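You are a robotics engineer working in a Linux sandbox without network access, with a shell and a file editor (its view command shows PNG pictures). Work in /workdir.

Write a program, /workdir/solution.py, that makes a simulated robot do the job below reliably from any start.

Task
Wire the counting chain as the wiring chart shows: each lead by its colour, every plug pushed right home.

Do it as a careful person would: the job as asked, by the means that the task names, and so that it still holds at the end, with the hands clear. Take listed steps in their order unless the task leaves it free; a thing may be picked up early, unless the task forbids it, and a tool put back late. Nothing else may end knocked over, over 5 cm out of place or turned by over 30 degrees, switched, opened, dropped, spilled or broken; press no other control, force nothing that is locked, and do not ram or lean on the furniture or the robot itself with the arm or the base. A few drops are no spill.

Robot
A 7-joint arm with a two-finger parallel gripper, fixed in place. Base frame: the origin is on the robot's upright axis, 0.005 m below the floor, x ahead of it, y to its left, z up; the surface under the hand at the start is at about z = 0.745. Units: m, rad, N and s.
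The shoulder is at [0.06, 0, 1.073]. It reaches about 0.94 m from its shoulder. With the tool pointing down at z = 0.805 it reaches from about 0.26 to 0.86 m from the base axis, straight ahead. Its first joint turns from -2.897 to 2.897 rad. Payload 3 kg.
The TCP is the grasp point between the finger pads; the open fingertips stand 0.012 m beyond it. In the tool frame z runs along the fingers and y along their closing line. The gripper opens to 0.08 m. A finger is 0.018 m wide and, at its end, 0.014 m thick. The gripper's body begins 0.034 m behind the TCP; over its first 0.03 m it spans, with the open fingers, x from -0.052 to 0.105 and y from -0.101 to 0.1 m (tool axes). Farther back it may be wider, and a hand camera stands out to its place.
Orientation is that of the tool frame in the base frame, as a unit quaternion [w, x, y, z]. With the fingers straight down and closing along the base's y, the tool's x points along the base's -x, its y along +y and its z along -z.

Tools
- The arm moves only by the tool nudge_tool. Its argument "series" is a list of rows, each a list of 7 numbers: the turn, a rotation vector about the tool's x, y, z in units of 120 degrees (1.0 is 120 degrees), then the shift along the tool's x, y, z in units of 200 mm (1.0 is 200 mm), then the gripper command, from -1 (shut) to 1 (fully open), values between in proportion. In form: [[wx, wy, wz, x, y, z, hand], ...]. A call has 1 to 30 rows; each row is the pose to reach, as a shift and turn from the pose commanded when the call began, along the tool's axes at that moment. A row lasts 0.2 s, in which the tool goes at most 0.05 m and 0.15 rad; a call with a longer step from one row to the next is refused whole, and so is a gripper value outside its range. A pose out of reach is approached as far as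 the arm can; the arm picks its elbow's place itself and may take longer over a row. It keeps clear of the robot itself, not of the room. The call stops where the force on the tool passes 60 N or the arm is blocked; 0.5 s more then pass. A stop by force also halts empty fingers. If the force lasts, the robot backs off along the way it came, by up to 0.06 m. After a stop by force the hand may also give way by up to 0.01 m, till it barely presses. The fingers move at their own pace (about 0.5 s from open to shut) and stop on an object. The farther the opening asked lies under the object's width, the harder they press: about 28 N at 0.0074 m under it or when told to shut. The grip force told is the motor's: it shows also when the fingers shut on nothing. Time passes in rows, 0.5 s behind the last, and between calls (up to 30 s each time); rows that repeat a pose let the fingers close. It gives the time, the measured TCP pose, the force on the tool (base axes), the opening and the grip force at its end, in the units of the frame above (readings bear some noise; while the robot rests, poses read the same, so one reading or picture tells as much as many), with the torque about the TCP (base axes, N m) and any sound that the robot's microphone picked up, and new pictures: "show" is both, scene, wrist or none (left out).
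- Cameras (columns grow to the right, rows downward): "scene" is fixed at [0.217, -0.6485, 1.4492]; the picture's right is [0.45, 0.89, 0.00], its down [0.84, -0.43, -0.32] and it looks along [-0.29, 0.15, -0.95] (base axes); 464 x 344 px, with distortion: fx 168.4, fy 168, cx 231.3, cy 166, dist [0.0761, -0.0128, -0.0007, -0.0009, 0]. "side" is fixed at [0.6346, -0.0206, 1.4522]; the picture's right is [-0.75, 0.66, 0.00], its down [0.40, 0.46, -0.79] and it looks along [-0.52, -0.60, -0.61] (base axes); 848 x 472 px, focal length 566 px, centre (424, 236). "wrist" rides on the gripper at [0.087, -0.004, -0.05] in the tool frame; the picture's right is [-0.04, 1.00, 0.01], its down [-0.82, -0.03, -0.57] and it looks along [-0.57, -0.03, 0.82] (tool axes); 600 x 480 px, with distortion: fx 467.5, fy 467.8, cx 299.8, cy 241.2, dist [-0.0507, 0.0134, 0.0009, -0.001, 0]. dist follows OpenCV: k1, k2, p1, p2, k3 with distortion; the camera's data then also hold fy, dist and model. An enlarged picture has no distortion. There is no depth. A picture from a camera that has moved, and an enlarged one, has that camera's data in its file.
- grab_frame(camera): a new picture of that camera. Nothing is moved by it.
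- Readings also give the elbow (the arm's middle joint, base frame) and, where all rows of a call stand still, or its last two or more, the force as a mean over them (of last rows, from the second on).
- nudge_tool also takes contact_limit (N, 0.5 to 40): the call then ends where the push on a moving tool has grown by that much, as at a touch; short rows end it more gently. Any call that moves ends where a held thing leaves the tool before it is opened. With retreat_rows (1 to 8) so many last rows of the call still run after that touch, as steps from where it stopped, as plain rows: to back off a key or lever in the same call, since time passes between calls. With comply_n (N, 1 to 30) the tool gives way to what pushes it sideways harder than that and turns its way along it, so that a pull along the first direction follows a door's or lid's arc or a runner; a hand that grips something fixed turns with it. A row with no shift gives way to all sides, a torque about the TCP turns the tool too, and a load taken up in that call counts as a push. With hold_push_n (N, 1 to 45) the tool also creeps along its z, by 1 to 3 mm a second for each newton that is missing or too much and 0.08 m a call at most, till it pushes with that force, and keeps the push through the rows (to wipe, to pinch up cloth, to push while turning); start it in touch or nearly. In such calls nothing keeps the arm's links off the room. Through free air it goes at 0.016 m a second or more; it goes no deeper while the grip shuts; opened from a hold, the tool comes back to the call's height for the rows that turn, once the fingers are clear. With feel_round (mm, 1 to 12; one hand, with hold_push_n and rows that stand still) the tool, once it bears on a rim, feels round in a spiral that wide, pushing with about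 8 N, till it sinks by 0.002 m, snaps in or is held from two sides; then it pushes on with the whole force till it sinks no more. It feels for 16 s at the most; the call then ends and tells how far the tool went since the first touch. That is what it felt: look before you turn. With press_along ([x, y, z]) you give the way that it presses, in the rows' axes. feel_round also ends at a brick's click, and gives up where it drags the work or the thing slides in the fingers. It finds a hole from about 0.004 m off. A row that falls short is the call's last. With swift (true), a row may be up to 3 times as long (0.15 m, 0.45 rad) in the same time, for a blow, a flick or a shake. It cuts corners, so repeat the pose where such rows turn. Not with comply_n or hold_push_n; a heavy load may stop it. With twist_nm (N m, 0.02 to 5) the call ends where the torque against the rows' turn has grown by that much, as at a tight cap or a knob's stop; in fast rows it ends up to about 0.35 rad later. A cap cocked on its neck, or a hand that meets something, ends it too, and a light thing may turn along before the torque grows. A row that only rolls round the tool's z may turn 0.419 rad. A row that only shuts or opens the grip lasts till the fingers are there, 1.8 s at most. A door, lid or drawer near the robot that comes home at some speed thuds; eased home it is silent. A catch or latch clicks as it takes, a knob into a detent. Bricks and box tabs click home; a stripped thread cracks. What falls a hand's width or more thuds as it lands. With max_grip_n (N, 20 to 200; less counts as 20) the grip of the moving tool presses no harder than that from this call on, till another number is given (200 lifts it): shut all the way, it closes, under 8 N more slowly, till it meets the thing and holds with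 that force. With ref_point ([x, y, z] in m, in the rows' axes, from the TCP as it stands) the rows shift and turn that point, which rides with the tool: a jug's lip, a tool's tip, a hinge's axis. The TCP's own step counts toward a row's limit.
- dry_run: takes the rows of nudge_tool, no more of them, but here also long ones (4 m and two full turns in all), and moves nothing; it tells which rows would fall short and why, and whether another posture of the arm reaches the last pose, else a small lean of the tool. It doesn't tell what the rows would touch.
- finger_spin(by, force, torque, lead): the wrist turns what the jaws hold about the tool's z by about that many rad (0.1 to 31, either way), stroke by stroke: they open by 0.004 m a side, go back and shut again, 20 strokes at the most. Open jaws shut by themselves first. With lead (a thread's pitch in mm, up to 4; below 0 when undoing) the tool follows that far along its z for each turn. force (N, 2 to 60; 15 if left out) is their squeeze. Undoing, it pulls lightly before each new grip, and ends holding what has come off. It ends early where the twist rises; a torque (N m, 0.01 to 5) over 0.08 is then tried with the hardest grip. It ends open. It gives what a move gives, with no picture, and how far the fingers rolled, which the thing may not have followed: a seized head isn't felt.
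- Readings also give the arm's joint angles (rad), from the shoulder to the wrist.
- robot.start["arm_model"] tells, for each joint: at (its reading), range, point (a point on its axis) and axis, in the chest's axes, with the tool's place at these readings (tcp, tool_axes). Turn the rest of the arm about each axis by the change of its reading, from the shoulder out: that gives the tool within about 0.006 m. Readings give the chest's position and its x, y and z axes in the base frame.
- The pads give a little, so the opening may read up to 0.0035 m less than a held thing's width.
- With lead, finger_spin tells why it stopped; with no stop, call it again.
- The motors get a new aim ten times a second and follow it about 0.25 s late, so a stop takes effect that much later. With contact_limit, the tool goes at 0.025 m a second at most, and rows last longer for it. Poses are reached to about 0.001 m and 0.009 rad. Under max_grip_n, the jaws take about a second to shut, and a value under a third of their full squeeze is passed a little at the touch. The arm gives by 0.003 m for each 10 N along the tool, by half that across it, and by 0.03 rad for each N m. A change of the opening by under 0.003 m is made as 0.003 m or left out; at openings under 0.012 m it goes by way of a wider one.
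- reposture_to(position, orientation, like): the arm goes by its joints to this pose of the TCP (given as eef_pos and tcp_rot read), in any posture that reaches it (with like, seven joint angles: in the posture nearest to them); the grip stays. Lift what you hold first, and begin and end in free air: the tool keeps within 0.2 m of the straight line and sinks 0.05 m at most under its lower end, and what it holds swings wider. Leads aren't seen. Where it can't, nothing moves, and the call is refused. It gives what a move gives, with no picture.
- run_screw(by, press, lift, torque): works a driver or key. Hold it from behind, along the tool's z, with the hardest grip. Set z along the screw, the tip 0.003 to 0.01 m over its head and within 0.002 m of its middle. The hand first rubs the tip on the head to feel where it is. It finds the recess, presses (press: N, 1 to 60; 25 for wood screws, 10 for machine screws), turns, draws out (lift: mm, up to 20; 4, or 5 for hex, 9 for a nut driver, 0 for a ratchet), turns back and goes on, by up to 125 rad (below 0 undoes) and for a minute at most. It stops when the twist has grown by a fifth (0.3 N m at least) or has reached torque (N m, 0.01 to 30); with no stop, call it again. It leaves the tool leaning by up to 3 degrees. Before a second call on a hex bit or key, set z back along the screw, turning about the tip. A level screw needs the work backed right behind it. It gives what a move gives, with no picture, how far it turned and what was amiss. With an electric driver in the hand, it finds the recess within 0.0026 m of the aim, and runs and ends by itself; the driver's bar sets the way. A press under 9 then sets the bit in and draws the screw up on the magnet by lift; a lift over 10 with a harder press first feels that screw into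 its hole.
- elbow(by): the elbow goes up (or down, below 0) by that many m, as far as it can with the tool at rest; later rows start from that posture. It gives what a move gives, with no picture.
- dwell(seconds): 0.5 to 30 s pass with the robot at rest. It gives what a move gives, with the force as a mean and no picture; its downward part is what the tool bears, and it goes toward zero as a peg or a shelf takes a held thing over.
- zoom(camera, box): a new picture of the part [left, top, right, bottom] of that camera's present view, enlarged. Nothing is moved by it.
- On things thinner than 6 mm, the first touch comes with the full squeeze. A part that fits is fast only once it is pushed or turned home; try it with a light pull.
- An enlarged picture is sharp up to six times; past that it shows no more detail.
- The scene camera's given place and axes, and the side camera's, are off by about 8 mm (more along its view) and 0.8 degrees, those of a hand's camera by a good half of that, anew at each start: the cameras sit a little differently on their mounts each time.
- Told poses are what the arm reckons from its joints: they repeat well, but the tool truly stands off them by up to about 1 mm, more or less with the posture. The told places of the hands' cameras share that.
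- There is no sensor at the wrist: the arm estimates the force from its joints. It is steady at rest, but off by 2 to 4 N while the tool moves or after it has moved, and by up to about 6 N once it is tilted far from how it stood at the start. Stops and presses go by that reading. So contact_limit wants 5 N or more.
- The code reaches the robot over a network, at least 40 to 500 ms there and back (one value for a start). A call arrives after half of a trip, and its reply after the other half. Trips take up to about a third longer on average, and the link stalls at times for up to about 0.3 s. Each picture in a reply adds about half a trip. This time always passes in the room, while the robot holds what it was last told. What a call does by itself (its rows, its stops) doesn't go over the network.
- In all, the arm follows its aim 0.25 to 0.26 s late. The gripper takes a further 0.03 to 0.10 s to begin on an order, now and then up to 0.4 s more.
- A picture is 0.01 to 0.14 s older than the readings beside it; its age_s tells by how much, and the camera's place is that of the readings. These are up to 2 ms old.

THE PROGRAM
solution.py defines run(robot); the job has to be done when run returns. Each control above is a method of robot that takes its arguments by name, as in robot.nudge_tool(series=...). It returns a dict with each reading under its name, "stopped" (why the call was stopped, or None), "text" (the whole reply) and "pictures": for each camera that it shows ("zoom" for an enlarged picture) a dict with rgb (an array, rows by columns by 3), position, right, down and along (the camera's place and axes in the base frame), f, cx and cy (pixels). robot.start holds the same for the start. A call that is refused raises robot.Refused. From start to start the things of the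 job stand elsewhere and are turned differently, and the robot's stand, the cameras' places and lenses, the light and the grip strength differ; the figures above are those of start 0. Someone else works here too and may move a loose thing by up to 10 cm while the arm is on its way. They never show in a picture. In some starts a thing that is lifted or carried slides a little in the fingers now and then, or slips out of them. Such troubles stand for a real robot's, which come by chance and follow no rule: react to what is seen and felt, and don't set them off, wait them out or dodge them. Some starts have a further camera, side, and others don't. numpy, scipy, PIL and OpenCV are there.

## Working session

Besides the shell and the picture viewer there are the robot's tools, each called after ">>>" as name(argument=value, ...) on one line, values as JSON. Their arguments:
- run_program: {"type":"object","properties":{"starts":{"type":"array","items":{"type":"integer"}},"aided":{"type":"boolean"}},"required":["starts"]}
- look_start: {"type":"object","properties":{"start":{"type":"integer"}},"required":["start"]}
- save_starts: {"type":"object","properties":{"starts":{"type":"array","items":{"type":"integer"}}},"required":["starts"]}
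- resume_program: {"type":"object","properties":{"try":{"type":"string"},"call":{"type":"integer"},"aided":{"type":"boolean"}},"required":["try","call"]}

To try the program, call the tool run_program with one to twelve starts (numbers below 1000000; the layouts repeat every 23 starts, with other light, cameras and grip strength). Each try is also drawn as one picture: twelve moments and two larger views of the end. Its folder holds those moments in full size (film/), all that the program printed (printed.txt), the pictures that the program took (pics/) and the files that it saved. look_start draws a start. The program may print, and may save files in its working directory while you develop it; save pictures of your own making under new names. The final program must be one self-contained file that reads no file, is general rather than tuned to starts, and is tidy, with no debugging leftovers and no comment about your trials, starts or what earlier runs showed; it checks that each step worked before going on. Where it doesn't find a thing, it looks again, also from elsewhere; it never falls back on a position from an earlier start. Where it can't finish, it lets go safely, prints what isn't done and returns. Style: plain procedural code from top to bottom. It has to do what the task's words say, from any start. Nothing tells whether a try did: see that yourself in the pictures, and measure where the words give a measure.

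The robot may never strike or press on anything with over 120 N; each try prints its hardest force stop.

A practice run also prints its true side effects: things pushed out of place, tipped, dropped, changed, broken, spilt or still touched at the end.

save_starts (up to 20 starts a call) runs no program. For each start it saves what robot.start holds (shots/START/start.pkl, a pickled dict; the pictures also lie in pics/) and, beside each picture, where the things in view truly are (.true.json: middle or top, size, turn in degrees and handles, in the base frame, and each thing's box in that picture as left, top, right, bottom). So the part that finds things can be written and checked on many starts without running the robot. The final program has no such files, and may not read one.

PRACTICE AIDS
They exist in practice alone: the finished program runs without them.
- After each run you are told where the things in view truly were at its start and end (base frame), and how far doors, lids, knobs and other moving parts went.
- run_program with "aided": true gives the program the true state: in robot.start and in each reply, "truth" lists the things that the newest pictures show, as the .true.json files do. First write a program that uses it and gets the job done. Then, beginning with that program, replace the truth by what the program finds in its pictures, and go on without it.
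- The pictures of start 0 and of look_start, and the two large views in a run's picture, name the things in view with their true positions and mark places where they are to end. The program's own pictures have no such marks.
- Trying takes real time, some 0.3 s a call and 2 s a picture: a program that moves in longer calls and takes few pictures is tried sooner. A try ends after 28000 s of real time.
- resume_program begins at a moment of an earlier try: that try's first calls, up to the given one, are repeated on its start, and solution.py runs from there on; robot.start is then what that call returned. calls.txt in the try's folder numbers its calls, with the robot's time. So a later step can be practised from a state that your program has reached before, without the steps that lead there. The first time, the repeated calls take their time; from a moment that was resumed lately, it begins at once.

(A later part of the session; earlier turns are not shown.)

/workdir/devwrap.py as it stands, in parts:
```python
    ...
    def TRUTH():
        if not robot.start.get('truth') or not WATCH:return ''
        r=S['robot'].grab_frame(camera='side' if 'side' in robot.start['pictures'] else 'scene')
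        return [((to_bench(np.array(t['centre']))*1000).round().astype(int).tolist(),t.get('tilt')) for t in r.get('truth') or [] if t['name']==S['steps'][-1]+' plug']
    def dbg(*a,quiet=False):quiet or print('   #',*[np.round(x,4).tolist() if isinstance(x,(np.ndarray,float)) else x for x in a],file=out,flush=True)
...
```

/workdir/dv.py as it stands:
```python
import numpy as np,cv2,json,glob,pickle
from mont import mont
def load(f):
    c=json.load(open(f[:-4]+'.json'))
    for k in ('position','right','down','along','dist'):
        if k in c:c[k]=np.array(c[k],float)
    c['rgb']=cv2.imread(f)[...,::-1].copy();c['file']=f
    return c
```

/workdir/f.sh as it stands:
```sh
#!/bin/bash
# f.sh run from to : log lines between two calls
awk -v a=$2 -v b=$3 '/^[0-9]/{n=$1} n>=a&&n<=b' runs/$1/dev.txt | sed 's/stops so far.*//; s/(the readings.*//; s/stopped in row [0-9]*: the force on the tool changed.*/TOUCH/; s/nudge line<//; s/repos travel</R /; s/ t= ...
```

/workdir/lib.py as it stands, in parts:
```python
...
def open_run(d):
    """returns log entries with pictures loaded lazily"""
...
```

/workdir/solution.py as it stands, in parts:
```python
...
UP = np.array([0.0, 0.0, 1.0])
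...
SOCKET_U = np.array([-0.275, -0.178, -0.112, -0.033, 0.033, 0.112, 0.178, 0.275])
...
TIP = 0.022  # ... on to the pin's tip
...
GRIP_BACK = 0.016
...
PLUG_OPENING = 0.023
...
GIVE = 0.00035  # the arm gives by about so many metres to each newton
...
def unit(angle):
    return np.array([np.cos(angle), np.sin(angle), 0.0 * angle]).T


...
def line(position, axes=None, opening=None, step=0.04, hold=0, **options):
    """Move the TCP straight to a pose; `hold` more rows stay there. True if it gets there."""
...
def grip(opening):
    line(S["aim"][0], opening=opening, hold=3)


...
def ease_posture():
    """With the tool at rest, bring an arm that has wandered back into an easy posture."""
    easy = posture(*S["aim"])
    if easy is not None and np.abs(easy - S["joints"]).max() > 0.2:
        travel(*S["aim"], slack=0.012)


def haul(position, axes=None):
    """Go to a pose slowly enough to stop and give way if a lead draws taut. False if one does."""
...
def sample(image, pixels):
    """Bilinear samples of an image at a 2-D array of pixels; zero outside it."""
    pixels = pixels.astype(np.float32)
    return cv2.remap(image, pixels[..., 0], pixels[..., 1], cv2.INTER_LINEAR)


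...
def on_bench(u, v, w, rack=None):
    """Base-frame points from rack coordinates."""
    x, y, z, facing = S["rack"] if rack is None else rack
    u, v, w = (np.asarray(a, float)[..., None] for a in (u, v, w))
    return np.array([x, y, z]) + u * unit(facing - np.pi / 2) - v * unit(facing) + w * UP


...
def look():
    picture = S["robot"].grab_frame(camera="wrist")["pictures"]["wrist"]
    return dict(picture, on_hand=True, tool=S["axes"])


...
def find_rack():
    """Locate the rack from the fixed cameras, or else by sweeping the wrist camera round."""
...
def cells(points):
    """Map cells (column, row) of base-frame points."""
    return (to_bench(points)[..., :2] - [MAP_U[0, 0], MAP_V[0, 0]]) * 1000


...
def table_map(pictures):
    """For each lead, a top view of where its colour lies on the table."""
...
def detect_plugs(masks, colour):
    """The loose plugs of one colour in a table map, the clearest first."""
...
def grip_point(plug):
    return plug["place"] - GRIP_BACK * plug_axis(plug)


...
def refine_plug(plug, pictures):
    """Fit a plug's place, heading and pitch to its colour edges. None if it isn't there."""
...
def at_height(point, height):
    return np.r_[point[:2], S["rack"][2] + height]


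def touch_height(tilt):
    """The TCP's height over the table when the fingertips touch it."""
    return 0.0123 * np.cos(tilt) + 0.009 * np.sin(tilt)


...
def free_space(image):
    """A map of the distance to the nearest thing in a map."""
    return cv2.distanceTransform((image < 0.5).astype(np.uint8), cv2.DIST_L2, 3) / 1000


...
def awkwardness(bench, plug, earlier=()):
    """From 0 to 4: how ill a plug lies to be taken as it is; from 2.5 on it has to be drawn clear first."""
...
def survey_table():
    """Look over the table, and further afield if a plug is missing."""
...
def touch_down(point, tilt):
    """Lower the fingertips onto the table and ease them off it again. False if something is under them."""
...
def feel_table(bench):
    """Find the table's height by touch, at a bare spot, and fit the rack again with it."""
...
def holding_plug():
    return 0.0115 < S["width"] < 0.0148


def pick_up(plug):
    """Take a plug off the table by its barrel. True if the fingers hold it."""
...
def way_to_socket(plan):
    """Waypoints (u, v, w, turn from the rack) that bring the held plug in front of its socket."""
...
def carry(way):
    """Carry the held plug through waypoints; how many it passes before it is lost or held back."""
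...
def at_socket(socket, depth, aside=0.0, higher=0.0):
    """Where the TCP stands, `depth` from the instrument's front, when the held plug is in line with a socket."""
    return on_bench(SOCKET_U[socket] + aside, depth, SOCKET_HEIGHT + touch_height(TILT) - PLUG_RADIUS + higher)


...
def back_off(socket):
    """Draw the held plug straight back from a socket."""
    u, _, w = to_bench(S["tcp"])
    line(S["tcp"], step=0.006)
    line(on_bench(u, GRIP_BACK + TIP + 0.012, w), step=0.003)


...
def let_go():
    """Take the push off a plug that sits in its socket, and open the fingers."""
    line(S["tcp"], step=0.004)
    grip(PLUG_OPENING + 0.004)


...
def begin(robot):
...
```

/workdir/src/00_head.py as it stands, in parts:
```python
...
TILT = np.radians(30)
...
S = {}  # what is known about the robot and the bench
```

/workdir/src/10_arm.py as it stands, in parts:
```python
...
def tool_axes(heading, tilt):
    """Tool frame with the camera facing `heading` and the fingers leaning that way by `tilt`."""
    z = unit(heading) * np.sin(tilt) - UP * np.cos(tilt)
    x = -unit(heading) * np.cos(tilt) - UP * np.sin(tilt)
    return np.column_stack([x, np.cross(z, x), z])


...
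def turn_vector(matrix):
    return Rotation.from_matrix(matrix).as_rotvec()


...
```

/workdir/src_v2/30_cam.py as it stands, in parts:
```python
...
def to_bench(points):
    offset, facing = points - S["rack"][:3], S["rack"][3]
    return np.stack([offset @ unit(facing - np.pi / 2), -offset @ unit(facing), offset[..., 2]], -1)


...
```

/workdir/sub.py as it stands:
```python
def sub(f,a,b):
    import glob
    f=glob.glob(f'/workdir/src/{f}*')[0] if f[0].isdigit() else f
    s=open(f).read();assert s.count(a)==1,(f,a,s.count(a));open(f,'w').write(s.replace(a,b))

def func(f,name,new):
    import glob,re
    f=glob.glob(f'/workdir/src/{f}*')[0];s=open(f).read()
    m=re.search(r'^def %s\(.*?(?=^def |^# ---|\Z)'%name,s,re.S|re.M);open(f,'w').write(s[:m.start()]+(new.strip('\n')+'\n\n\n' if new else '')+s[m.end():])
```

```bash
cd /workdir && python3 - <<'E'
import pickle
for s in (22,15,7,3,6,11):
    d=pickle.load(open(f'runs/014_start{s}/log.pkl','rb'));print(s)
    for i,(n,kw,r,st) in enumerate(d['log']):
        if 'feel_round' in kw:
            ex=[l for l in r['text'].split('\n') if l.split(':')[0] not in ('clock','eef_pos','tcp_rot','mean force','torque','grip_width','finger_force','joint angles','elbow','chest position','chest axes',"joints allow a turn about the tool's z of")]
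            print(i+1,round(r['clock']-d['log'][i-1][2]['clock']),' | '.join(ex)[:250])
E
```

```text
22
96 4 force: [-2.5, 0.3, -1.3] | the tool went since the first touch: [0.0067, 0.0003, 0.0003] | heard: snap | stopped in row 5: it sank and bears again, or is held from two sides; the commanded pose is now the measured one
145 4 force: [-2.1, 0.8, -0.8] | the tool went since the first touch: [0.0083, 0.0, 0.0005] | heard: snap | stopped in row 5: it sank and bears again, or is held from two sides; the commanded pose is now the measured one
196 5 force: [-2.5, -0.7, 0.0] | the tool went since the first touch: [0.0064, 0.0, 0.0002] | stopped in row 5: it sank and bears again, or is held from two sides; the commanded pose is now the measured one
261 18 force: [-7.6, 3.9, -3.5] | the tool went since the first touch: [0.0022, 0.0014, 0.0064]
310 6 force: [-0.2, 1.1, -1.7] | the tool went since the first touch: [0.0081, -0.0002, 0.0015] | stopped in row 5: it sank and bears again, or is held from two sides; the commanded pose is now the measured one
360 18 force: [-8.2, 11.0, -1.2] | the tool went since the first touch: [0.0072, -0.0017, 0.0066]
15
96 11 force: [-2.2, 0.3, 0.0] | the tool went since the first touch: [0.006, 0.0007, -0.0012] | heard: snap | stopped in row 5: it sank and bears again, or is held from two sides; the commanded pose is now the measured one
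148 4 force: [-2.2, 1.1, 2.6] | the tool went since the first touch: [0.0057, 0.0005, 0.0003] | heard: snap | stopped in row 5: it sank and bears again, or is held from two sides; the commanded pose is now the measured one
199 4 force: [-3.0, -0.9, 2.4] | the tool went since the first touch: [0.0097, 0.0008, 0.0002] | heard: snap | stopped in row 5: it sank and bears again, or is held from two sides; the commanded pose is now the measured one
265 7 force: [-2.7, 1.1, 2.7] | the tool went since the first touch: [0.0077, 0.0009, -0.0037] | stopped in row 5: it sank and bears again, or is held from two sides; the commanded pose is now the measured one
316 6 force: [-1.6, 0.9, 1.9] | the tool went since the first touch: [0.007, 0.0011, 0.0006] | stopped in row 5: it sank and bears again, or is held from two sides; the commanded pose is now the measured one
368 4 force: [-2.0, -0.9, 1.5] | the tool went since the first touch: [0.0101, 0.0011, 0.0006] | heard: snap | stopped in row 5: it sank and bears again, or is held from two sides; the commanded pose is now the measured one
7
92 6 force: [-0.6, -1.6, 1.5] | the tool went since the first touch: [0.0068, 0.0004, 0.0014] | stopped in row 5: it sank and bears again, or is held from two sides; the commanded pose is now the measured one
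146 5 force: [-1.1, -0.7, 3.8] | the tool went since the first touch: [0.0097, 0.0008, 0.001] | heard: snap | stopped in row 5: it sank and bears again, or is held from two sides; the commanded pose is now the measured one
212 4 force: [-2.4, -0.8, 2.2] | the tool went since the first touch: [0.0058, 0.0001, -0.0026] | stopped in row 5: it sank and bears again, or is held from two sides; the commanded pose is now the measured one
278 6 force: [-0.3, 0.1, 3.1] | the tool went since the first touch: [0.0055, 0.0002, -0.0044] | stopped in row 5: it sank and bears again, or is held from two sides; the commanded pose is now the measured one
349 8 force: [-2.2, 0.9, 1.8] | the tool went since the first touch: [0.0057, 0.0005, 0.0022] | stopped in row 5: it sank and bears again, or is held from two sides; the commanded pose is now the measured one
399 8 force: [-0.4, -0.3, 0.9] | the tool went since the first touch: [0.0073, 0.0005, 0.0028] | stopped in row 5: it sank and bears again, or is held from two sides; the commanded pose is now the measured one
3
93 4 force: [2.5, -0.6, 0.9] | the tool went since the first touch: [0.0081, -0.0007, 0.0008] | heard: snap | stopped in row 5: it sank and bears again, or is held from two sides; the commanded pose is now the measured one
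142 5 force: [-0.9, -1.3, -1.1] | the tool went since the first touch: [0.0091, -0.0005, 0.0006] | heard: snap | stopped in row 5: it sank and bears again, or is held from two sides; the commanded pose is now the measured one
203 4 force: [1.3, -0.9, 0.5] | the tool went since the first touch: [0.0064, -0.0008, -0.0033] | stopped in row 5: it sank and bears again, or is held from two sides; the commanded pose is now the measured one
283 9 force: [0.8, 1.6, 0.3] | the tool went since the first touch: [0.0062, -0.0003, -0.004] | stopped in row 5: it sank and bears again, or is held from two sides; the commanded pose is now the measured one
339 9 force: [0.7, -2.0, 0.0] | the tool went since the first touch: [0.0064, -0.0002, 0.0025] | stopped in row 5: it sank and bears again, or is held from two sides; the commanded pose is now the measured one
389 6 force: [0.7, -1.1, 0.1] | the tool went since the first touch: [0.01, -0.0012, 0.0021] | heard: snap | stopped in row 5: it sank and bears again, or is held from two sides; the commanded pose is now the measured one
6
116 18 force: [-4.7, 1.0, -8.2] | the tool went since the first touch: [0.0047, -0.0014, 0.0064]
210 18 force: [-9.9, 1.2, 2.5] | the tool went since the first touch: [0.0044, 0.0008, 0.011]
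287 5 force: [-2.0, -0.6, -1.5] | the tool went since the first touch: [0.0052, -0.0007, -0.0018] | stopped in row 5: it sank and bears again, or is held from two sides; the commanded pose is now the measured one
367 6 force: [-1.2, -1.5, 1.1] | the tool went since the first touch: [0.0051, -0.0004, -0.0054] | stopped in row 5: it sank and bears again, or is held from two sides; the commanded pose is now the measured one
441 8 force: [-2.3, -0.5, -1.4] | the tool went since the first touch: [0.0055, -0.0004, 0.0039] | stopped in row 5: it sank and bears again, or is held from two sides; the commanded pose is now the measured one
515 7 force: [-2.5, -1.7, -0.7] | the tool went since the first touch: [0.005, -0.0003, 0.0033] | stopped in row 5: it sank and bears again, or is held from two sides; the commanded pose is now the measured one
11
91 9 force: [0.1, -1.1, -2.1] | the tool went since the first touch: [0.0046, -0.0014, 0.0036] | stopped in row 5: it sank and bears again, or is held from two sides; the commanded pose is now the measured one
143 5 force: [1.0, 1.1, -0.2] | the tool went since the first touch: [0.0068, -0.0004, 0.0008] | stopped in row 5: it sank and bears again, or is held from two sides; the commanded pose is now the measured one
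201 7 force: [0.3, 0.7, 0.7] | the tool went since the first touch: [0.0056, -0.0004, -0.0012] | stopped in row 5: it sank and bears again, or is held from two sides; the commanded pose is now the measured one
277 8 force: [-0.5, -0.2, 1.0] | the tool went since the first touch: [0.0057, -0.0012, -0.0047] | stopped in row 5: it sank and bears again, or is held from two sides; the commanded pose is now the measured one
334 6 force: [-0.4, -0.2, 1.9] | the tool went since the first touch: [0.0063, -0.0006, 0.0025] | stopped in row 5: it sank and bears again, or is held from two sides; the commanded pose is now the measured one
385 8 force: [-0.9, -0.9, 1.5] | the tool went since the first touch: [0.0104, -0.0005, 0.0029] | heard: snap | stopped in row 5: it sank and bears again, or is held from two sides; the commanded pose is now the measured one
```

```bash
cd /workdir && g(){ ./f.sh $1 $2 $3 | sed -E 's/ [a-z_<>]+ p=/ /; s/ +$//' | paste -sd' ' | fold -w 2000; echo; }; g 014_start6 65 96; g 014_start6 137 190;  g 014_start6 231 268; g 014_start6 387 420; g 014_start6 462 496; g 014_start7 298 330
```

```text
65 grab_ TRUTH<run<run    # STEP B 0 0 [([-275,34,45],90),([98,168,7],90)] 66 [-275.0,43.4,52.8] F=[0.3,-1.1,-0.5] w=13.0 67 [-275.2,40.1,53.3] F=[-0.1,-0.2,-1.3] w=13.0 68 [-275.0,37.5,53.0] F=[0.4,2.5,-0.8] w=13.0 69 [-275.8,36.1,53.3] F=[1.5,7.6,-0.7] w=13.0 70 [-276.1,35.8,53.3] F=[2.9,13.1,0.0] w=13.0 71 [-275.6,33.6,53.0] F=[0.3,10.8,-0.8] w=13.0 72 [-275.7,33.0,53.3] F=[4.1,18.3,0.9] w=13.0 73 [-275.5,33.0,53.3] F=[0.3,15.1,0.2] w=13.0    # NOTE at [-0.5,33.0,0.1] 74 [-275.6,32.6,53.4] F=[3.5,23.3,0.1] w=13.0 75 [-275.5,32.5,53.2] F=[1.4,23.6,3.0] w=13.0 76 [-275.4,32.4,52.8] F=[1.8,24.5,4.5] w=13.0 77 [-275.3,32.4,53.1] F=[-0.1,23.1,0.4] w=13.0 78 [-275.4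,32.2,53.4] F=[-1.7,20.9,-4.1] w=13.0 79 [-275.6,32.1,53.2] F=[2.1,27.2,0.9] w=13.0 80 [-275.6,32.2,52.9] F=[1.0,25.3,4.4] w=13.0 81 [-275.5,32.4,52.9] F=[1.9,23.4,6.8] w=13.0 82 [-275.4,32.3,52.4] F=[0.6,23.2,9.2] w=13.0 83 [-275.4,32.3,52.4] F=[0.1,24.8,5.9] w=13.0 84 [-275.3,32.2,52.6] F=[-1.9,19.8,0.6] w=13.0 85 [-275.4,32.1,53.0] F=[0.1,24.2,-2.4] w=13.0 86 [-275.3,32.1,53.2] F=[-0.8,23.0,-5.6] w=13.0 87 [-275.4,31.8,53.6] F=[-0.6,22.0,-8.8] w=13.0 88 [-275.2,31.6,54.0] F=[-1.4,21.0,-10.3] w=13.0 89 [-275.0,31.6,54.0] F=[-3.3,23.4,-7.8] w=13.0 90 [-274.9,31.6,53.8] F=[-3.0,27.0,-3.5] w=13.0 91 [-274.9,31.8,53.8] F=[-6.7,22.8,-2.3] w=13.0 92 [-275.3,31.8,53.8] F=[-0.9,25.5,-1.4] w=13.0 93 [-275.4,31.6,53.6] F=[5.2,27.5,0.6] w=13.0 94 [-275.5,31.6,53.7] F=[4.7,24.4,-1.1] w=13.0 95 [-275.8,31.5,53.6] F=[7.2,23.5,-0.1] w=13.0 96 [-275.6,31.5,53.7] F=[4.8,28.9,0.3] w=13.0

137 grab_ TRUTH<run<run    # STEP B 4 0.0007 [([-275,34,43],93),([98,168,7],90)] 138 [-274.8,42.7,53.5] F=[-0.8,-0.3,-0.5] w=13.0 139 [-274.5,39.8,53.6] F=[-0.2,0.8,-1.5] w=13.0 140 [-274.8,37.5,53.1] F=[0.2,1.7,-1.1] w=13.0 141 [-275.2,36.5,53.3] F=[0.5,6.2,-0.7] w=13.0 142 [-275.6,35.7,53.2] F=[1.7,14.2,1.1] w=13.0 143 [-275.6,35.2,53.6] F=[0.5,16.3,0.4] w=13.0    # NOTE at [-0.6,35.2,0.4] 144 [-275.8,36.2,53.5] F=[1.1,4.0,-1.2] w=13.0 145 [-275.8,50.3,53.2] F=[0.4,-0.7,0.3] w=13.0 146 [-274.8,42.5,49.3] F=[-0.2,0.3,-1.5] w=13.0 147 [-275.1,40.1,49.2] F=[1.1,0.7,-0.9] w=13.0 148 [-275.6,38.6,49.8] F=[1.9,4.7,-0.5] w=13.0 149 [-275.6,38.6,49.9] F=[2.8,13.0,0.6] w=13.0 150 [-275.7,38.5,50.0] F=[3.3,17.6,0.2] w=13.0    # NOTE at [-0.7,38.5,-3.2] 151 [-276.0,38.5,50.3] F=[1.0,0.7,-0.9] w=13.0 152 [-276.5,49.5,50.3] F=[0.4,-1.2,-0.6] w=13.0 153 [-275.1,42.8,54.2] F=[0.1,-0.1,-0.8] w=13.0 154 [-275.0,40.3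,53.7] F=[0.2,0.2,-1.0] w=13.0 155 [-274.9,37.5,53.2] F=[0.6,0.0,-1.0] w=13.0 156 [-275.7,36.6,53.5] F=[1.4,6.8,-0.1] w=13.0 157 [-276.0,35.9,53.4] F=[2.4,11.6,-0.2] w=13.0 158 [-275.4,33.4,53.4] F=[0.6,11.8,0.0] w=13.0 159 [-275.5,33.1,53.6] F=[1.8,17.2,-0.9] w=13.0    # NOTE at [-0.5,33.1,0.4] 160 [-275.9,32.4,53.4] F=[4.1,25.5,0.4] w=13.0 161 [-275.6,32.4,53.4] F=[0.4,22.6,-1.1] w=13.0 162 [-275.6,32.3,53.3] F=[2.0,26.7,2.3] w=13.0 163 [-275.6,32.3,53.0] F=[1.8,24.5,4.5] w=13.0 164 [-275.1,32.3,53.1] F=[-1.3,22.0,-0.2] w=13.0 165 [-275.2,32.2,53.4] F=[-0.4,23.7,-3.6] w=13.0 166 [-275.1,32.1,53.5] F=[-1.1,22.8,-5.2] w=13.0 167 [-275.2,32.1,53.4] F=[1.3,27.5,-0.8] w=13.0 168 [-275.2,32.1,53.2] F=[1.2,26.5,1.8] w=13.0 169 [-275.2,31.8,52.4] F=[2.6,26.8,5.0] w=13.0 170 [-275.5,31.7,50.6] F=[1.0,24.2,7.2] w=13.0 171 [-275.3,31.7,50.3] F=[-0.5,23.4,8.3] w=13.0 172 [-275.3,31.7,50.3] F=[0.3,24.3,10.7] w=13.0 173 [-275.3,31.7,50.3] F=[-1.4,22.6,6.1] w=13.0 174 [-275.4,31.6,50.3] F=[0.1,24.9,2.6] w=13.0 175 [-275.4,31.6,50.4] F=[-1.6,23.0,-1.8] w=13.0 176 [-275.4,31.5,50.7] F
=[-1.9,24.5,-5.7] w=13.0 177 [-275.4,31.5,50.8] F=[-2.4,23.4,-8.3] w=13.0 178 [-275.4,31.4,51.6] F=[-1.6,23.8,-9.3] w=13.0 179 [-275.7,30.6,56.5] F=[1.2,26.1,-5.9] w=13.0 180 [-275.5,29.9,60.0] F=[0.0,21.9,-4.8] w=13.0 181 [-275.4,29.6,61.3] F=[0.7,25.0,-7.8] w=13.0 182 [-275.3,29.6,61.3] F=[-2.6,24.1,-5.7] w=13.0 183 [-275.3,29.6,61.3] F=[-5.6,23.0,-3.9] w=13.0 184 [-275.3,29.6,61.3] F=[-0.3,26.3,-1.3] w=13.0 185 [-275.3,29.5,61.3] F=[5.5,29.5,0.2] w=13.0 186 [-275.4,29.6,61.2] F=[5.6,24.7,-0.2] w=13.0 187 [-275.4,29.5,61.2] F=[6.2,32.1,0.8] w=13.0 188 [-275.2,28.5,61.0] F=[2.8,34.9,-0.9] w=13.0 189 [-275.4,25.1,61.3] F=[0.7,33.6,-0.4] w=13.0 190 [-275.6,22.5,61.0] F=[-0.6,34.7,-0.5] w=13.0    # NOTE stuck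 [-0.6,22.5,7.8]

231 grab_ TRUTH<run<run    # STEP B 8 0.0015 [([-275,33,45],98),([98,168,7],90)] 232 [-275.3,43.3,53.9] F=[0.5,-0.0,-1.6] w=13.0 233 [-275.2,40.2,53.7] F=[0.9,0.8,-1.4] w=13.0 234 [-275.6,38.7,52.1] F=[0.2,3.9,-2.2] w=13.0 235 [-276.0,37.7,50.9] F=[2.5,10.5,-1.9] w=13.0 236 [-275.4,35.9,50.2] F=[1.6,13.7,-2.7] w=13.0 237 [-275.2,34.9,50.5] F=[0.8,14.3,-3.1] w=13.0 238 [-275.4,34.7,50.4] F=[2.4,18.6,-1.2] w=13.0    # NOTE at [-0.4,34.7,-2.8] 239 [-275.7,34.2,50.3] F=[2.1,23.5,-1.0] w=13.0 240 [-275.6,33.8,50.6] F=[1.1,24.1,-4.9] w=13.0 241 [-275.6,33.7,50.7] F=[0.6,24.0,-6.5] w=13.0 242 [-275.6,33.7,50.5] F=[2.1,25.9,-2.3] w=13.0 243 [-275.6,33.7,50.3] F=[1.7,26.7,1.9] w=13.0 244 [-275.5,33.7,50.2] F=[-0.6,23.2,2.9] w=13.0 245 [-275.5,33.5,50.5] F=[1.4,25.8,0.2] w=13.0 246 [-275.4,33.5,50.7] F=[-1.0,20.8,-4.9] w=13.0 247 [-275.3,33.3,51.9] F=[0.2,24.2,-7.1] w=13.0 248 [-275.4,32.8,55.3] F=[0.3,23.6,-5.7] w=13.0 249 [-275.5,32.1,59.0] F=[-0.3,22.7,-4.4] w=13.0 250 [-275.9,31.9,60.5] F=[1.5,25.4,-6.7] w=13.0 251 [-275.8,31.9,60.5] F=[-2.4,21.1,-11.2] w=13.0 252 [-275.9,31.9,60.6] F=[1.2,27.6,-12.7] w=13.0 253 [-275.9,31.9,60.6] F=[1.5,26.0,-8.7] w=13.0 254 [-275.9,31.9,60.5] F=[1.9,24.5,-4.7] w=13.0 255 [-275.9,31.9,60.5] F=[2.4,27.9,-0.1] w=13.0 256 [-275.8,32.0,60.4] F=[1.9,25.5,3.3] w=13.0 257 [-275.8,32.0,60.1] F=[1.4,24.4,7.6] w=13.0 258 [-275.7,31.8,59.3] F=[2.8,27.5,8.4] w=13.0 259 [-274.5,31.6,59.2] F=[-4.2,19.7,2.1] w=13.0 260 [-274.4,31.6,59.3] F=[-6.9,20.2,-0.1] w=13.0 261 [-274.5,31.5,59.3] F=[-5.0,26.0,1.1] w=13.0 262 [-274.8,31.4,59.5] F=[-0.0,29.5,1.3] w=13.0 263 [-275.3,31.4,59.7] F=[3.1,25.4,-0.3] w=13.0 264 [-275.7,31.4,59.8] F=[5.2,26.4,0.1] w=13.0 265 [-275.8,31.3,59.9] F=[5.2,30.9,-0.5] w=13.0 266 [-276.1,31.0,59.9] F=[3.8,37.4,-0.2] w=13.0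 267 [-275.7,30.0,60.1] F=[3.6,39.9,-1.3] w=13.0    # NOTE stuck [-0.7,30.0,6.9] 268 [-275.7,30.3,59.7] F=[0.6,2.5,-1.2] w=13.0

387 grab_ TRUTH<run<run    # STEP B -4 0 [([-275,35,43],86),([98,168,7],90)] 388 [-274.9,43.0,53.8] F=[-1.0,0.4,-1.4] w=13.0 389 [-274.8,40.4,53.9] F=[0.0,0.4,-2.0] w=13.0 390 [-274.5,37.6,53.0] F=[0.4,-0.9,-0.3] w=13.0 391 [-275.3,36.4,53.7] F=[1.4,4.6,0.8] w=13.0 392 [-275.4,35.4,54.6] F=[0.9,10.0,0.5] w=13.0 393 [-275.4,32.5,55.6] F=[0.3,13.0,1.8] w=13.0 394 [-275.3,32.2,55.9] F=[-1.1,16.0,0.3] w=13.0    # NOTE at [-0.3,32.2,2.7] 395 [-275.3,31.5,56.1] F=[3.0,21.9,0.5] w=13.0 396 [-275.2,31.4,56.2] F=[0.2,23.7,-1.4] w=13.0 397 [-275.4,30.8,55.8] F=[2.9,27.3,3.0] w=13.0 398 [-275.2,30.7,55.7] F=[0.6,24.6,2.5] w=13.0 399 [-275.0,30.7,55.8] F=[-2.7,22.3,-0.6] w=13.0 400 [-275.1,30.6,56.1] F=[-1.7,24.7,-4.7] w=13.0 401 [-275.1,30.6,56.1] F=[-2.2,24.1,-6.5] w=13.0 402 [-275.1,30.6,56.1] F=[-0.7,25.9,-2.2] w=13.0 403 [-275.2,30.6,55.8] F=[0.8,27.8,2.1] w=13.0 404 [-275.1,30.6,55.5] F=[-0.4,26.0,5.8] w=13.0 405 [-275.1,30.6,55.4] F=[-0.2,26.4,7.5] w=13.0 406 [-275.1,30.8,54.9] F=[0.8,27.8,10.1] w=13.0 407 [-274.9,30.8,55.0] F=[-2.5,21.9,5.5] w=13.0 408 [-275.0,30.7,55.3] F=[-1.6,23.4,2.1] w=13.0 409 [-275.0,30.5,55.9] F=[-2.4,24.7,-1.7] w=13.0 410 [-275.0,30.4,56.1] F=[-1.6,24.5,-5.4] w=13.0 411 [-275.0,30.3,56.3] F=[-3.3,22.7,-10.0] w=13.0 412 [-275.0,30.3,56.4] F=[-1.4,25.9,-10.4] w=13.0 413 [-274.9,30.2,57.6] F=[-1.8,24.8,-11.2] w=13.0 414 [-274.8,30.2,57.8] F=[-3.6,25.0,-7.4] w=13.0 415 [-274.6,30.2,57.8] F=[-6.7,23.9,-5.2] w=13.0 416 [-274.5,30.2,57.8] F=[-7.6,26.1,-3.6] w=13.0 417 [-274.7,30.2,57.8] F=[-2.0,27.6,-1.2] w=13.0 418 [-275.0,30.2,57.8] F=[2.9,28.0,-0.5] w=13.0 419 [-275.2,30.1,57.8] F=[5.4,28.8,0.3] w=13.0 420 [-275.2,30.1,57.8] F=[2.8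,31.7,-1.2] w=13.0

462 grab_ TRUTH<run<run    # STEP B 0 0.002 [([-275,34,43],90),([97,168,7],90)] 463 [-275.0,42.8,52.8] F=[0.7,0.5,-1.2] w=13.0 464 [-275.4,40.0,52.8] F=[0.4,-0.4,-0.4] w=13.0 465 [-275.4,37.8,53.1] F=[0.4,0.8,-0.7] w=13.0 466 [-275.7,36.7,53.9] F=[2.9,9.2,-0.7] w=13.0 467 [-275.8,35.7,54.4] F=[2.5,14.3,1.4] w=13.0 468 [-275.3,33.4,55.0] F=[2.1,12.2,-0.3] w=13.0 469 [-275.6,32.9,55.1] F=[4.1,19.3,0.8] w=13.0    # NOTE at [-0.6,32.9,1.9] 470 [-275.3,32.5,55.1] F=[1.8,22.2,-0.6] w=13.0 471 [-275.4,32.0,54.8] F=[2.7,26.0,3.0] w=13.0 472 [-275.1,31.9,54.9] F=[-1.0,21.7,-1.4] w=13.0 473 [-275.4,31.9,55.4] F=[-0.1,24.1,-4.9] w=13.0 474 [-275.5,31.8,55.3] F=[1.9,29.1,-0.4] w=13.0 475 [-275.5,31.9,55.0] F=[1.6,25.5,3.6] w=13.0 476 [-275.5,31.9,53.8] F=[3.1,26.1,7.6] w=13.0 477 [-275.6,31.7,53.1] F=[1.6,25.8,8.0] w=13.0 478 [-275.5,31.7,52.1] F=[2.6,25.9,9.1] w=13.0 479 [-275.3,31.7,52.2] F=[-0.7,23.2,4.1] w=13.0 480 [-275.4,31.6,52.4] F=[-1.2,22.4,0.2] w=13.0 481 [-275.4,31.6,52.6] F=[-1.0,24.1,-2.4] w=13.0 482 [-275.4,31.5,53.0] F=[0.3,25.5,-6.2] w=13.0 483 [-275.1,30.9,55.8] F=[0.1,24.7,-6.7] w=13.0 484 [-275.2,30.2,60.1] F=[0.4,23.3,-6.1] w=13.0 485 [-275.2,30.2,60.1] F=[2.3,26.3,-8.6] w=13.0 486 [-275.2,30.2,60.2] F=[-2.3,20.9,-12.7] w=13.0 487 [-275.2,30.1,60.2] F=[1.7,27.7,-12.6] w=13.0 488 [-275.2,30.2,60.2] F=[-4.8,22.3,-10.3] w=13.0 489 [-275.2,30.2,60.2] F=[-4.2,26.0,-5.8] w=13.0 490 [-275.1,30.2,60.1] F=[-5.2,25.9,-3.2] w=13.0 491 [-275.1,30.2,60.1] F=[1.8,29.9,-1.8] w=13.0 492 [-275.2,30.1,60.1] F=[6.8,28.2,0.4] w=13.0 493 [-275.2,30.1,60.1] F=[4.9,33.8,-0.6] w=13.0 494 [-275.3,29.7,60.1] F=[2.5,38.8,0.6] w=13.0 495 [-275.2,28.6,60.2] F=[2.5,40.4,-0.5] w=13.0    # NOTE stuck [-0.2,28.6,7.0] 496 [-275.3,28.8,59.8] F=[0.2,4.1,-1.4] w=13.0

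298 grab_ TRUTH<run<run    # STEP B -4 0 [([-275,33,45],86),([67,221,8],90)] 299 [-274.4,43.2,53.7] F=[0.5,0.1,0.7] w=13.0 300 [-274.9,39.8,53.9] F=[-0.3,-0.5,2.0] w=12.9 301 [-275.5,37.4,54.2] F=[-0.4,0.6,3.1] w=12.9 302 [-275.5,36.7,54.6] F=[2.4,8.5,2.1] w=12.9 303 [-275.2,33.8,55.8] F=[2.1,8.7,3.8] w=12.9 304 [-274.9,33.1,56.0] F=[0.8,15.0,2.0] w=12.9 305 [-274.9,32.7,56.0] F=[2.2,16.8,2.7] w=12.9    # NOTE at [0.1,32.7,2.8] 306 [-275.1,31.7,56.0] F=[1.3,23.5,3.8] w=12.9 307 [-275.1,31.7,55.9] F=[1.8,26.4,6.8] w=12.9 308 [-275.1,31.6,55.9] F=[0.3,22.5,2.2] w=12.9 309 [-275.1,31.6,56.1] F=[-1.1,23.1,-2.0] w=12.9 310 [-275.1,31.5,56.3] F=[-0.2,26.1,-3.3] w=12.9 311 [-275.1,31.5,56.2] F=[0.8,25.2,0.6] w=12.9 312 [-275.2,31.5,56.0] F=[3.1,27.4,4.8] w=12.9 313 [-275.2,31.5,55.7] F=[2.2,27.5,9.7] w=12.9 314 [-275.1,31.5,55.6] F=[0.6,23.8,10.4] w=12.9 315 [-275.1,31.5,55.7] F=[-1.0,22.0,5.9] w=12.9 316 [-275.1,31.4,55.9] F=[0.3,24.7,2.4] w=12.9 317 [-275.1,31.3,56.0] F=[-1.4,22.6,-2.1] w=12.9 318 [-275.1,31.2,56.2] F=[-0.0,24.9,-5.5] w=12.9 319 [-275.1,31.2,56.3] F=[-1.0,23.5,-8.6] w=12.9 320 [-275.1,31.2,56.4] F=[-1.4,22.7,-10.3] w=12.9 321 [-275.1,31.2,56.4] F=[-1.5,27.7,-5.6] w=12.9 322 [-274.9,31.2,56.3] F=[-4.5,25.2,-4.1] w=12.9 323 [-274.8,31.2,56.2] F=[-5.2,25.0,-2.0] w=12.9 324 [-274.8,31.2,56.1] F=[-0.8,27.3,0.3] w=12.9 325 [-275.2,31.2,56.1] F=[4.4,25.4,2.1] w=12.9 326 [-275.1,31.0,55.9] F=[6.5,26.8,1.4] w=12.9 327 [-275.1,31.0,56.0] F=[5.3,32.8,2.0] w=12.9 328 [-275.2,30.0,56.0] F=[2.8,37.8,0.8] w=12.9 329 [-275.2,29.9,56.0] F=[4.3,44.9,1.8] w=12.9 330 [-275.2,29.9,56.0] F=[1.4,42.7,-0.3] w=12.9    # NOTE stuck [-0.2,29.9,2.8]
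```

```bash
cd /workdir && cat > ori.py <<'E'
from lib import *
L,p=open_run('runs/'+sys.argv[1]);f=S['rack'][3]
U=np.array([[np.sin(f),-np.cos(f),0],[-np.cos(f),-np.sin(f),0],[0,0,1]])
for i in range(int(sys.argv[2])-1,int(sys.argv[3])):
    n,kw,r,st=L['log'][i]
    if 'torque' in r and n!='grab_frame':
        R=Rotation.from_quat(np.roll(r['tcp_rot'],-1)).as_matrix()
        print(i+1,(to_bench(np.array(r['eef_pos']))*1000).round(1),(U@r.get('mean force',r['force'])).round(1),(U@r['torque']).round(2),np.degrees(U@turn_vector(R@tool_axes(f,TILT).T)).round(1),'snap'*('snap' in r['text']))
E
python3 ori.py 014_start6 66 76; python3 ori.py 014_start6 94 101;echo; python3 ori.py 014_start7 65 74; echo; python3 ori.py 014_start11 65 74; echo; python3 ori.py 014_start15 68 76;  echo; python3 ori.py 014_start22 69 77
```

```text
66 [-275.    43.4   52.8] [ 0.3 -1.1 -0.5] [-0.21 -0.2   0.2 ] [ 0. -0. -0.] 
67 [-275.2   40.1   53.3] [-0.1 -0.2 -1.3] [ 0.   -0.27  0.12] [ 0. -0. -0.] 
68 [-275.    37.5   53. ] [ 0.4  2.5 -0.8] [ 0.16 -0.2   0.11] [ 0. -0. -0.] 
69 [-275.8   36.1   53.3] [ 1.5  7.6 -0.7] [ 0.08 -0.2   0.06] [-0.1  0.   0.1] 
70 [-276.1   35.8   53.3] [ 2.9 13.1  0. ] [-0.02 -0.22 -0.05] [-0.3  0.1 -0.1] 
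71 [-275.6   33.6   53. ] [ 0.3 10.8 -0.8] [ 0.09 -0.23  0.17] [-0.2  0.   0.1] 
72 [-275.7   33.    53.3] [ 4.1 18.3  0.9] [ 0.05 -0.19  0.04] [-0.3  0.1 -0.2] 
73 [-275.5   33.    53.3] [ 0.3 15.1  0.2] [ 0.05 -0.25  0.22] [-0.3  0.1  0.2] 
74 [-275.6   32.6   53.4] [ 3.5 23.3  0.1] [-0.04 -0.18  0.  ] [-0.6  0.  -0. ] 
75 [-275.5   32.5   53.2] [ 1.4 23.6  3. ] [ 0.07 -0.16  0.06] [-0.2 -0.   0.2] 
76 [-275.4   32.4   52.8] [ 1.8 24.5  4.5] [ 0.13 -0.17  0.04] [-0.1 -0.1  0.2] 
94 [-275.5   31.6   53.7] [ 4.7 24.4 -1.1] [ 0.   -0.16  0.09] [-0.6  0.1 -0.1] 
95 [-275.8   31.5   53.6] [ 7.2 23.5 -0.1] [ 0.02 -0.14  0.04] [-0.7  0.3 -0.3] 
96 [-275.6   31.5   53.7] [ 4.8 28.9  0.3] [-0.03 -0.14  0.14] [-0.7  0.1 -0.1] 
97 [-275.2   27.    53.3] [-0.8 23.9 -1.2] [-0.03  0.05 -0.03] [-0.5 -0.   0.3] snap
98 [-275.3   27.    53.1] [-0.3  2.3 -0.6] [ 0.08 -0.14  0.11] [ 0. -0. -0.] 
99 [-275.5   50.    53.4] [ 0.1 -0.2 -0.9] [-0.03 -0.02  0.14] [ 0. -0. -0.] 
100 [-275.4  139.9   49.6] [-0.7 -0.9 -0.2] [-0.05 -0.13  0.23] [ 0. -0. -0.] 
101 [-275.1  140.    16.3] [-0.9 -0.2 -0.2] [-0.02 -0.06  0.04] [ 0. -0. -0.] 

65 [-274.5   43.1   53.7] [-1.3 -1.2  2.6] [-0.19  0.21  0.03] [ 0.2 -0.1  0.1] 
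66 [-274.5   39.8   53.6] [0.1 0.3 3.1] [-0.05  0.01  0.06] [ 0.2 -0.1  0.1] 
67 [-275.    37.4   53.8] [-0.3  1.3  3.4] [-0.25  0.05  0.08] [ 0.2 -0.1  0.2] 
68 [-274.8   36.    53.8] [0.3 6.1 2. ] [-0.27  0.08  0.09] [ 0.1 -0.1  0.1] 
69 [-274.7   34.4   53.6] [-0.4  7.7  1.5] [-0.18 -0.03  0.03] [ 0.1 -0.2  0.3] 
70 [-274.7   33.2   53.5] [-0.1 14.4  3.3] [-0.17  0.09 -0.09] [-0.1 -0.   0.1] 
71 [-275.    30.9   53.6] [ 1.2 17.9  5.5] [-0.16  0.05 -0.08] [-0.1 -0.   0.1] 
72 [-275.    30.6   53.7] [ 0.  20.7  4.8] [-0.19  0.07 -0.09] [-0.3 -0.1  0.2] 
73 [-274.6   28.4   53.7] [-1.4 18.2  6.1] [-0.21 -0.07  0.07] [-0.2 -0.2  0.3] snap
74 [-274.7   28.5   53.6] [-1.1  0.3  3.9] [-0.14 -0.07  0.09] [ 0.1 -0.2  0.2] 

65 [-33.   42.8  53.3] [ 0.2 -1.1  1.9] [-0.4   0.2   0.08] [ 0.  0. -0.] 
66 [-32.6  40.1  53.2] [ 0.4 -0.3  2. ] [-0.19  0.21  0.16] [ 0.  -0.1  0. ] 
67 [-33.3  37.4  53. ] [-0.2  0.   0.6] [-0.21  0.16  0.12] [ 0.  -0.1  0. ] 
68 [-33.4  36.   53. ] [1.2 6.3 2.4] [-0.28  0.09  0.03] [-0.1  0.1 -0.1] 
69 [-32.8  33.6  53.2] [ 0.3 10.1  3.3] [-0.19  0.26 -0.06] [-0.2  0.1 -0.1] 
70 [-32.9  32.7  53.3] [ 1.1 15.5  4. ] [-0.13  0.18 -0.07] [-0.3  0.1 -0. ] 
71 [-32.6  30.8  53.5] [ 2.4 17.7  3.5] [-0.23  0.11  0.  ] [-0.5  0.1 -0.1] 
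72 [-32.6  28.7  53.7] [ 1.5 17.   2.7] [-0.36  0.11  0.04] [-0.6  0.2 -0. ] snap
73 [-32.6  28.7  53.4] [ 0.5 -1.7  0.3] [-0.24  0.17  0.06] [-0.1  0.1 -0. ] 
74 [-33.2  49.6  53.5] [ 1.3 -1.5  1.2] [-0.41 -0.03 -0.01] [0.1 0.  0. ] 

68 [275.3  43.   53.2] [ 1.1 -0.5  2.8] [-0.21 -0.04  0.01] [-0.1  0.1 -0.3] 
69 [274.9  40.2  53.1] [ 0.8 -0.5  1.9] [-0.14  0.06 -0.11] [-0.1  0.1 -0.3] 
70 [274.7  37.2  52.9] [0.5 0.2 1.7] [-0.05  0.03 -0.05] [-0.1  0.1 -0.3] 
71 [274.3  34.6  52.8] [-0.2  1.2  1.3] [-0.09  0.01 -0.07] [-0.1  0.1 -0.3] 
72 [274.5  31.7  53.4] [-0.5  4.2  3.2] [ 0.   -0.01 -0.09] [ 0.1  0.1 -0.2] 
73 [274.3  29.8  53.5] [0.6 7.4 3.7] [-0.08  0.02 -0.12] [-0.1  0.1 -0.3] 
74 [274.3  27.2  53.6] [1.3 6.9 3.3] [-0.11  0.07 -0.18] [-0.1  0.1 -0.4] snap
75 [274.3  25.9  53.5] [ 1.1 11.3  2.4] [0.03 0.05 0.01] [-0.2  0.1 -0.3] 
76 [274.5  25.5  52.8] [ 0.3 19.   4.9] [-0.08  0.08  0.01] [-0.3  0.1 -0.3] 

69 [-274.7   42.6   53.2] [-0.9  0.5 -1.1] [ 0.22 -0.19  0.2 ] [0.1 0.1 0. ] 
70 [-275.    39.4   53.2] [-1.5 -0.5 -0.3] [-0.03  0.09  0.22] [0.1 0.1 0. ] 
71 [-275.6   37.3   53.5] [-1.4  2.1 -0.5] [0.04 0.16 0.1 ] [0.1 0.1 0. ] 
72 [-275.9   35.4   53.5] [-2.2  5.4 -1.9] [0.14 0.07 0.14] [0.  0.1 0.1] 
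73 [-276.3   33.8   53.6] [ 0.7  9.9 -1. ] [0.02 0.18 0.05] [-0.1  0.2 -0.1] 
74 [-276.1   32.1   53.6] [ 1.2 13.8 -0.1] [-0.05  0.18 -0.04] [-0.2  0.2 -0.1] 
75 [-276.    30.6   53.9] [-1.3 14.2 -1.9] [-0.06  0.11  0.09] [-0.3  0.1  0. ] 
76 [-276.3   28.5   53.7] [-0.7 13.8 -0.5] [-0.01  0.14  0.14] [-0.2  0.2 -0. ] snap
77 [-276.2   28.1   53.7] [ 0.7 17.9  0.2] [-0.    0.13  0.14] [-0.2  0.1  0.1] 
```

```bash
cd /workdir && python3 - <<'E'
from sub import *
func('70','press','''
def off_socket(socket):
    """How far the TCP stands to the side of, in front of and above its line into a socket."""
    return to_bench(S["tcp"]) - to_bench(at_socket(socket, 0.0))


def press(socket, push, lever=0.0, height=0.0, deepest=0.023):
    """Push the held plug with this force, giving way to the sides; up to `lever` newtons urge it to a height.

    True once it has snapped home."""
    facing, snapped = S["rack"][3], False
    frame, steps = np.array([unit(facing), unit(facing - np.pi / 2), UP]), np.array([0.003, 0.002, 0.002])
    for count in range(10):
        aside, depth, higher = off_socket(socket)
        upward = np.clip((height - higher) / 0.0001, -lever, lever)
        missing = [push, 0.0, upward] + frame @ (S["force"] - S["unloaded"])
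        settled = np.abs(missing).max() < 3.5 or (snapped and push - missing[0] > 15)
        if (count and settled) or S["stopped"] or depth < deepest or np.hypot(aside, higher) > 0.011:
            break
        line(S["aim"][0] + np.clip(GIVE * missing, -steps, steps) @ frame, step=0.006, hold=2)
        snapped = snapped or "snap" in S["text"]
    dbg('snap' if snapped else 'NOTE', push, lever, (1000 * off_socket(socket)).round(1))
    return snapped
''')
func('70','work_in','''
def work_in(socket):
    """Lever a plug that sticks in its socket level, rock it and push harder. True once it snaps home."""
    return any(press(socket, *effort) for effort in ((26,), (22, 16), (35,), (35, 6, 0.01), (35, 6, -0.01), (44,)))
''')
func('70','insert','''
def insert(socket):
    """Feel for a socket with the held plug, which may point up or down, and push it in. True once it snaps home."""
    rim, depths = GRIP_BACK + TIP, {}
    untried = [(0, 0.0005), (0, -0.0035), (0, 0.0045), (0, -0.0075), (0.004, 0), (-0.004, 0)]
    while untried:
        offset = untried.pop(0)
        if not haul(at_socket(socket, rim + 0.005, *offset)) or not holding_plug():
            break
        S["unloaded"] = S["force"]
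        if press(socket, 19):
            return True
        depths[offset] = off_socket(socket)[1]
        if depths[offset] < rim - 0.003:
            return work_in(socket)
        back_off(socket)
        rim, deepest = max(rim, depths[offset]), min(depths, key=depths.get)
        if depths[deepest] < rim - 0.003:
            untried.insert(0, deepest)
    return False
''')
E
cat > exp3.py <<'E'


def run(robot):
    global work_in
    full=work_in
    begin(robot); find_rack(); bench=survey_table(); feel_table(bench); bench=survey_table()
    space=free_space(sum(bench["masks"].values()))
    plugs=[p for l in bench['leads'] for p in l['plugs'] if awkwardness(bench,p)<1]
    _,socket,v,k=max((min(0.05,float(sample(space,cells(on_bench(SOCKET_U[s],v,0))[None,None])[0,0]))-0.1*np.linalg.norm(p['place']-on_bench(SOCKET_U[s],v,0)),s,v,k) for s in range(8) for v in (0.06,0.08,0.1,0.12,0.14) for k,p in enumerate(plugs))
    plug=plugs[k];S['steps'].append(plug['colour'])
    if not pick_up(plug):return
    carry(way_to_socket(dict(plug=plug,socket=socket,course=None)))
    sq=tool_axes(S['rack'][3],TILT);spot=on_bench(SOCKET_U[socket],v,0)
    for d,dz,how in [(4,0.0007,'B'),(8,0.0015,'B'),(12,0.001,'B'),(-4,0,'B'),(-8,0,'B'),(0,0.002,'B')]+[(0,0,'S')]*4:
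        line(at_height(spot,0.05),sq,step=0.015)
        line(at_height(spot,touch_height(TILT)+0.002),step=0.008);grip(0.02)
        line(at_height(spot,0.09),step=0.015)
        line(at_height(spot,0.09),tool_axes(S['rack'][3],0.0));robot.dwell(seconds=0.5)
        pic=look();c=detect_plugs(table_map([pic]),plug['colour'])
        seen=refine_plug(min(c,key=lambda p:np.linalg.norm(p['place']-spot)),[pic]) if c else None
        if seen is None:return
        t=TILT-np.radians(d);g=grip_point(seen)
        line(at_height(g,0.06),tool_axes(seen['heading'],t),opening=PLUG_OPENING)
        touch_down(g,t)
        if dz:line(S['aim'][0]+dz*UP)
        grip(0.0)
        if not holding_plug():return
        line(at_height(g,0.06),step=0.01);line(at_socket(socket,0.052),sq,step=0.012);ease_posture()
        dbg('STEP',how,d,dz,TRUTH())
        work_in=full if how=='B' else lambda s:False
        if not insert(socket) and how=='S':
            let_go();dbg('NOTE released',TRUTH())
            haul(at_socket(socket,0.053));dbg('NOTE back',TRUTH());grip(0.0);dbg('NOTE gripped',S['width'],TRUTH())
            S['unloaded']=S['force']
            for h in (0.002,0.004,0.0):
                line(at_socket(socket,off_socket(socket)[1]+0.001,0,h),step=0.006,hold=2);dbg('NOTE',h,TRUTH())
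                ok=any(press(socket,*e,deepest=0.036) for e in ((30,4,h),(48,4,h)))
                dbg('NOTE',S['width'],TRUTH())
                if ok:break
            let_go();haul(at_socket(socket,0.029));grip(0.0)
        back_off(socket)
        if not holding_plug():return
E
cat src/*.py exp3.py devwrap.py > solution.py; python3 -m py_compile solution.py
```

```text
(no output)
```

>>> run_program(starts=[7,6,11], aided=true)

```text
start 7: the program ran to its end; ended at 620 s after 457 calls; force stops 0; side effects: cc green lead a is still touched; picture: runs/015_start7/film.png
truly, at the start (base frame, m): red lead middle [0.631, 0.107, 0.748]; red plug middle [0.697, 0.302, 0.752], turned -51.0 degrees; red plug middle [0.686, -0.09, 0.752], turned 3.0 degrees; yellow lead middle [0.723, 0.214, 0.748]; yellow plug middle [0.688, 0.436, 0.752], turned 4.0 degrees; yellow plug middle [0.759, -0.008, 0.752], turned -5.0 degrees; blue lead middle [0.479, 0.054, 0.748]; blue plug middle [0.523, 0.264, 0.752], turned -34.0 degrees; blue plug middle [0.549, -0.146, 0.752], turned -161.0 degrees; green lead middle [0.565, 0.251, 0.748]; green plug middle [0.591, 0.475, 0.752], turned -158.0 degrees; green plug middle [0.54, 0.028, 0.752], turned -14.0 degrees
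truly, at the end (base frame, m): red lead middle [0.631, 0.107, 0.748]; red plug middle [0.697, 0.302, 0.752], turned -51.0 degrees; red plug middle [0.686, -0.09, 0.752], turned 3.0 degrees; yellow lead middle [0.723, 0.214, 0.748]; yellow plug middle [0.688, 0.436, 0.752], turned 4.0 degrees; yellow plug middle [0.759, -0.008, 0.752], turned -5.0 degrees; blue lead middle [0.479, 0.054, 0.748]; blue plug middle [0.523, 0.264, 0.752], turned 152.0 degrees; blue plug middle [0.549, -0.146, 0.752], turned -161.0 degrees; green lead middle [0.578, 0.347, 0.758]; green plug middle [0.713, 0.484, 0.79], turned -159.0 degrees; green plug middle [0.548, 0.133, 0.752], turned 178.0 degrees

start 6: the program ran to its end; ended at 651 s after 500 calls; force stops 0; side effects: none; picture: runs/015_start6/film.png
truly, at the start (base frame, m): red lead middle [0.603, 0.163, 0.753]; red plug middle [0.599, 0.382, 0.756], turned -21.0 degrees; red plug middle [0.588, -0.058, 0.756], turned 150.0 degrees; yellow lead middle [0.7, 0.332, 0.752]; yellow plug middle [0.66, 0.547, 0.756], turned -110.0 degrees; yellow plug middle [0.709, 0.108, 0.756], turned -168.0 degrees; blue lead middle [0.567, 0.062, 0.755]; blue plug middle [0.516, 0.279, 0.756], turned -162.0 degrees; blue plug middle [0.638, -0.142, 0.756], turned -6.0 degrees; green lead middle [0.649, 0.268, 0.753]; green plug middle [0.754, 0.464, 0.756], turned -124.0 degrees; green plug middle [0.63, 0.058, 0.756], turned -75.0 degrees
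truly, at the end (base frame, m): red lead middle [0.635, 0.298, 0.753]; red plug middle [0.738, 0.489, 0.756], turned -145.0 degrees; red plug middle [0.583, 0.081, 0.756], turned 164.0 degrees; yellow lead middle [0.7, 0.332, 0.752]; yellow plug middle [0.66, 0.547, 0.756], turned -149.0 degrees; yellow plug middle [0.709, 0.108, 0.756], turned -176.0 degrees; blue lead middle [0.6, 0.077, 0.754]; blue plug middle [0.513, 0.281, 0.756], turned -141.0 degrees; blue plug middle [0.638, -0.14, 0.756], turned 167.0 degrees; green lead middle [0.642, 0.275, 0.754]; green plug middle [0.755, 0.464, 0.756], turned -126.0 degrees; green plug middle [0.617, 0.066, 0.756], turned -162.0 degrees

start 11: the program ran to its end; ended at 605 s after 450 calls; force stops 0; side effects: cc blue lead a is still touched; picture: runs/015_start11/film.png
truly, at the start (base frame, m): red lead middle [0.728, -0.052, 0.751]; red plug middle [0.769, 0.161, 0.756], turned 125.0 degrees; red plug middle [0.777, -0.239, 0.756], turned -59.0 degrees; yellow lead middle [0.756, 0.031, 0.754]; yellow plug middle [0.787, 0.228, 0.756], turned 16.0 degrees; yellow plug middle [0.651, -0.165, 0.756], turned 151.0 degrees; blue lead middle [0.569, -0.026, 0.751]; blue plug middle [0.65, 0.173, 0.756], turned 133.0 degrees; blue plug middle [0.579, -0.242, 0.756], turned -142.0 degrees; green lead middle [0.729, 0.212, 0.754]; green plug middle [0.707, 0.43, 0.756], turned -155.0 degrees; green plug middle [0.792, 0.006, 0.756], turned 9.0 degrees
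truly, at the end (base frame, m): red lead middle [0.728, -0.052, 0.751]; red plug middle [0.769, 0.161, 0.756], turned 125.0 degrees; red plug middle [0.777, -0.239, 0.756], turned -59.0 degrees; yellow lead middle [0.756, 0.031, 0.754]; yellow plug middle [0.787, 0.228, 0.756], turned 16.0 degrees; yellow plug middle [0.651, -0.165, 0.756], turned 151.0 degrees; blue lead middle [0.635, -0.007, 0.762]; blue plug middle [0.792, 0.108, 0.794], turned 144.0 degrees; blue plug middle [0.572, -0.21, 0.756], turned 164.0 degrees; green lead middle [0.729, 0.212, 0.754]; green plug middle [0.792, 0.006, 0.756], turned 9.0 degrees
```

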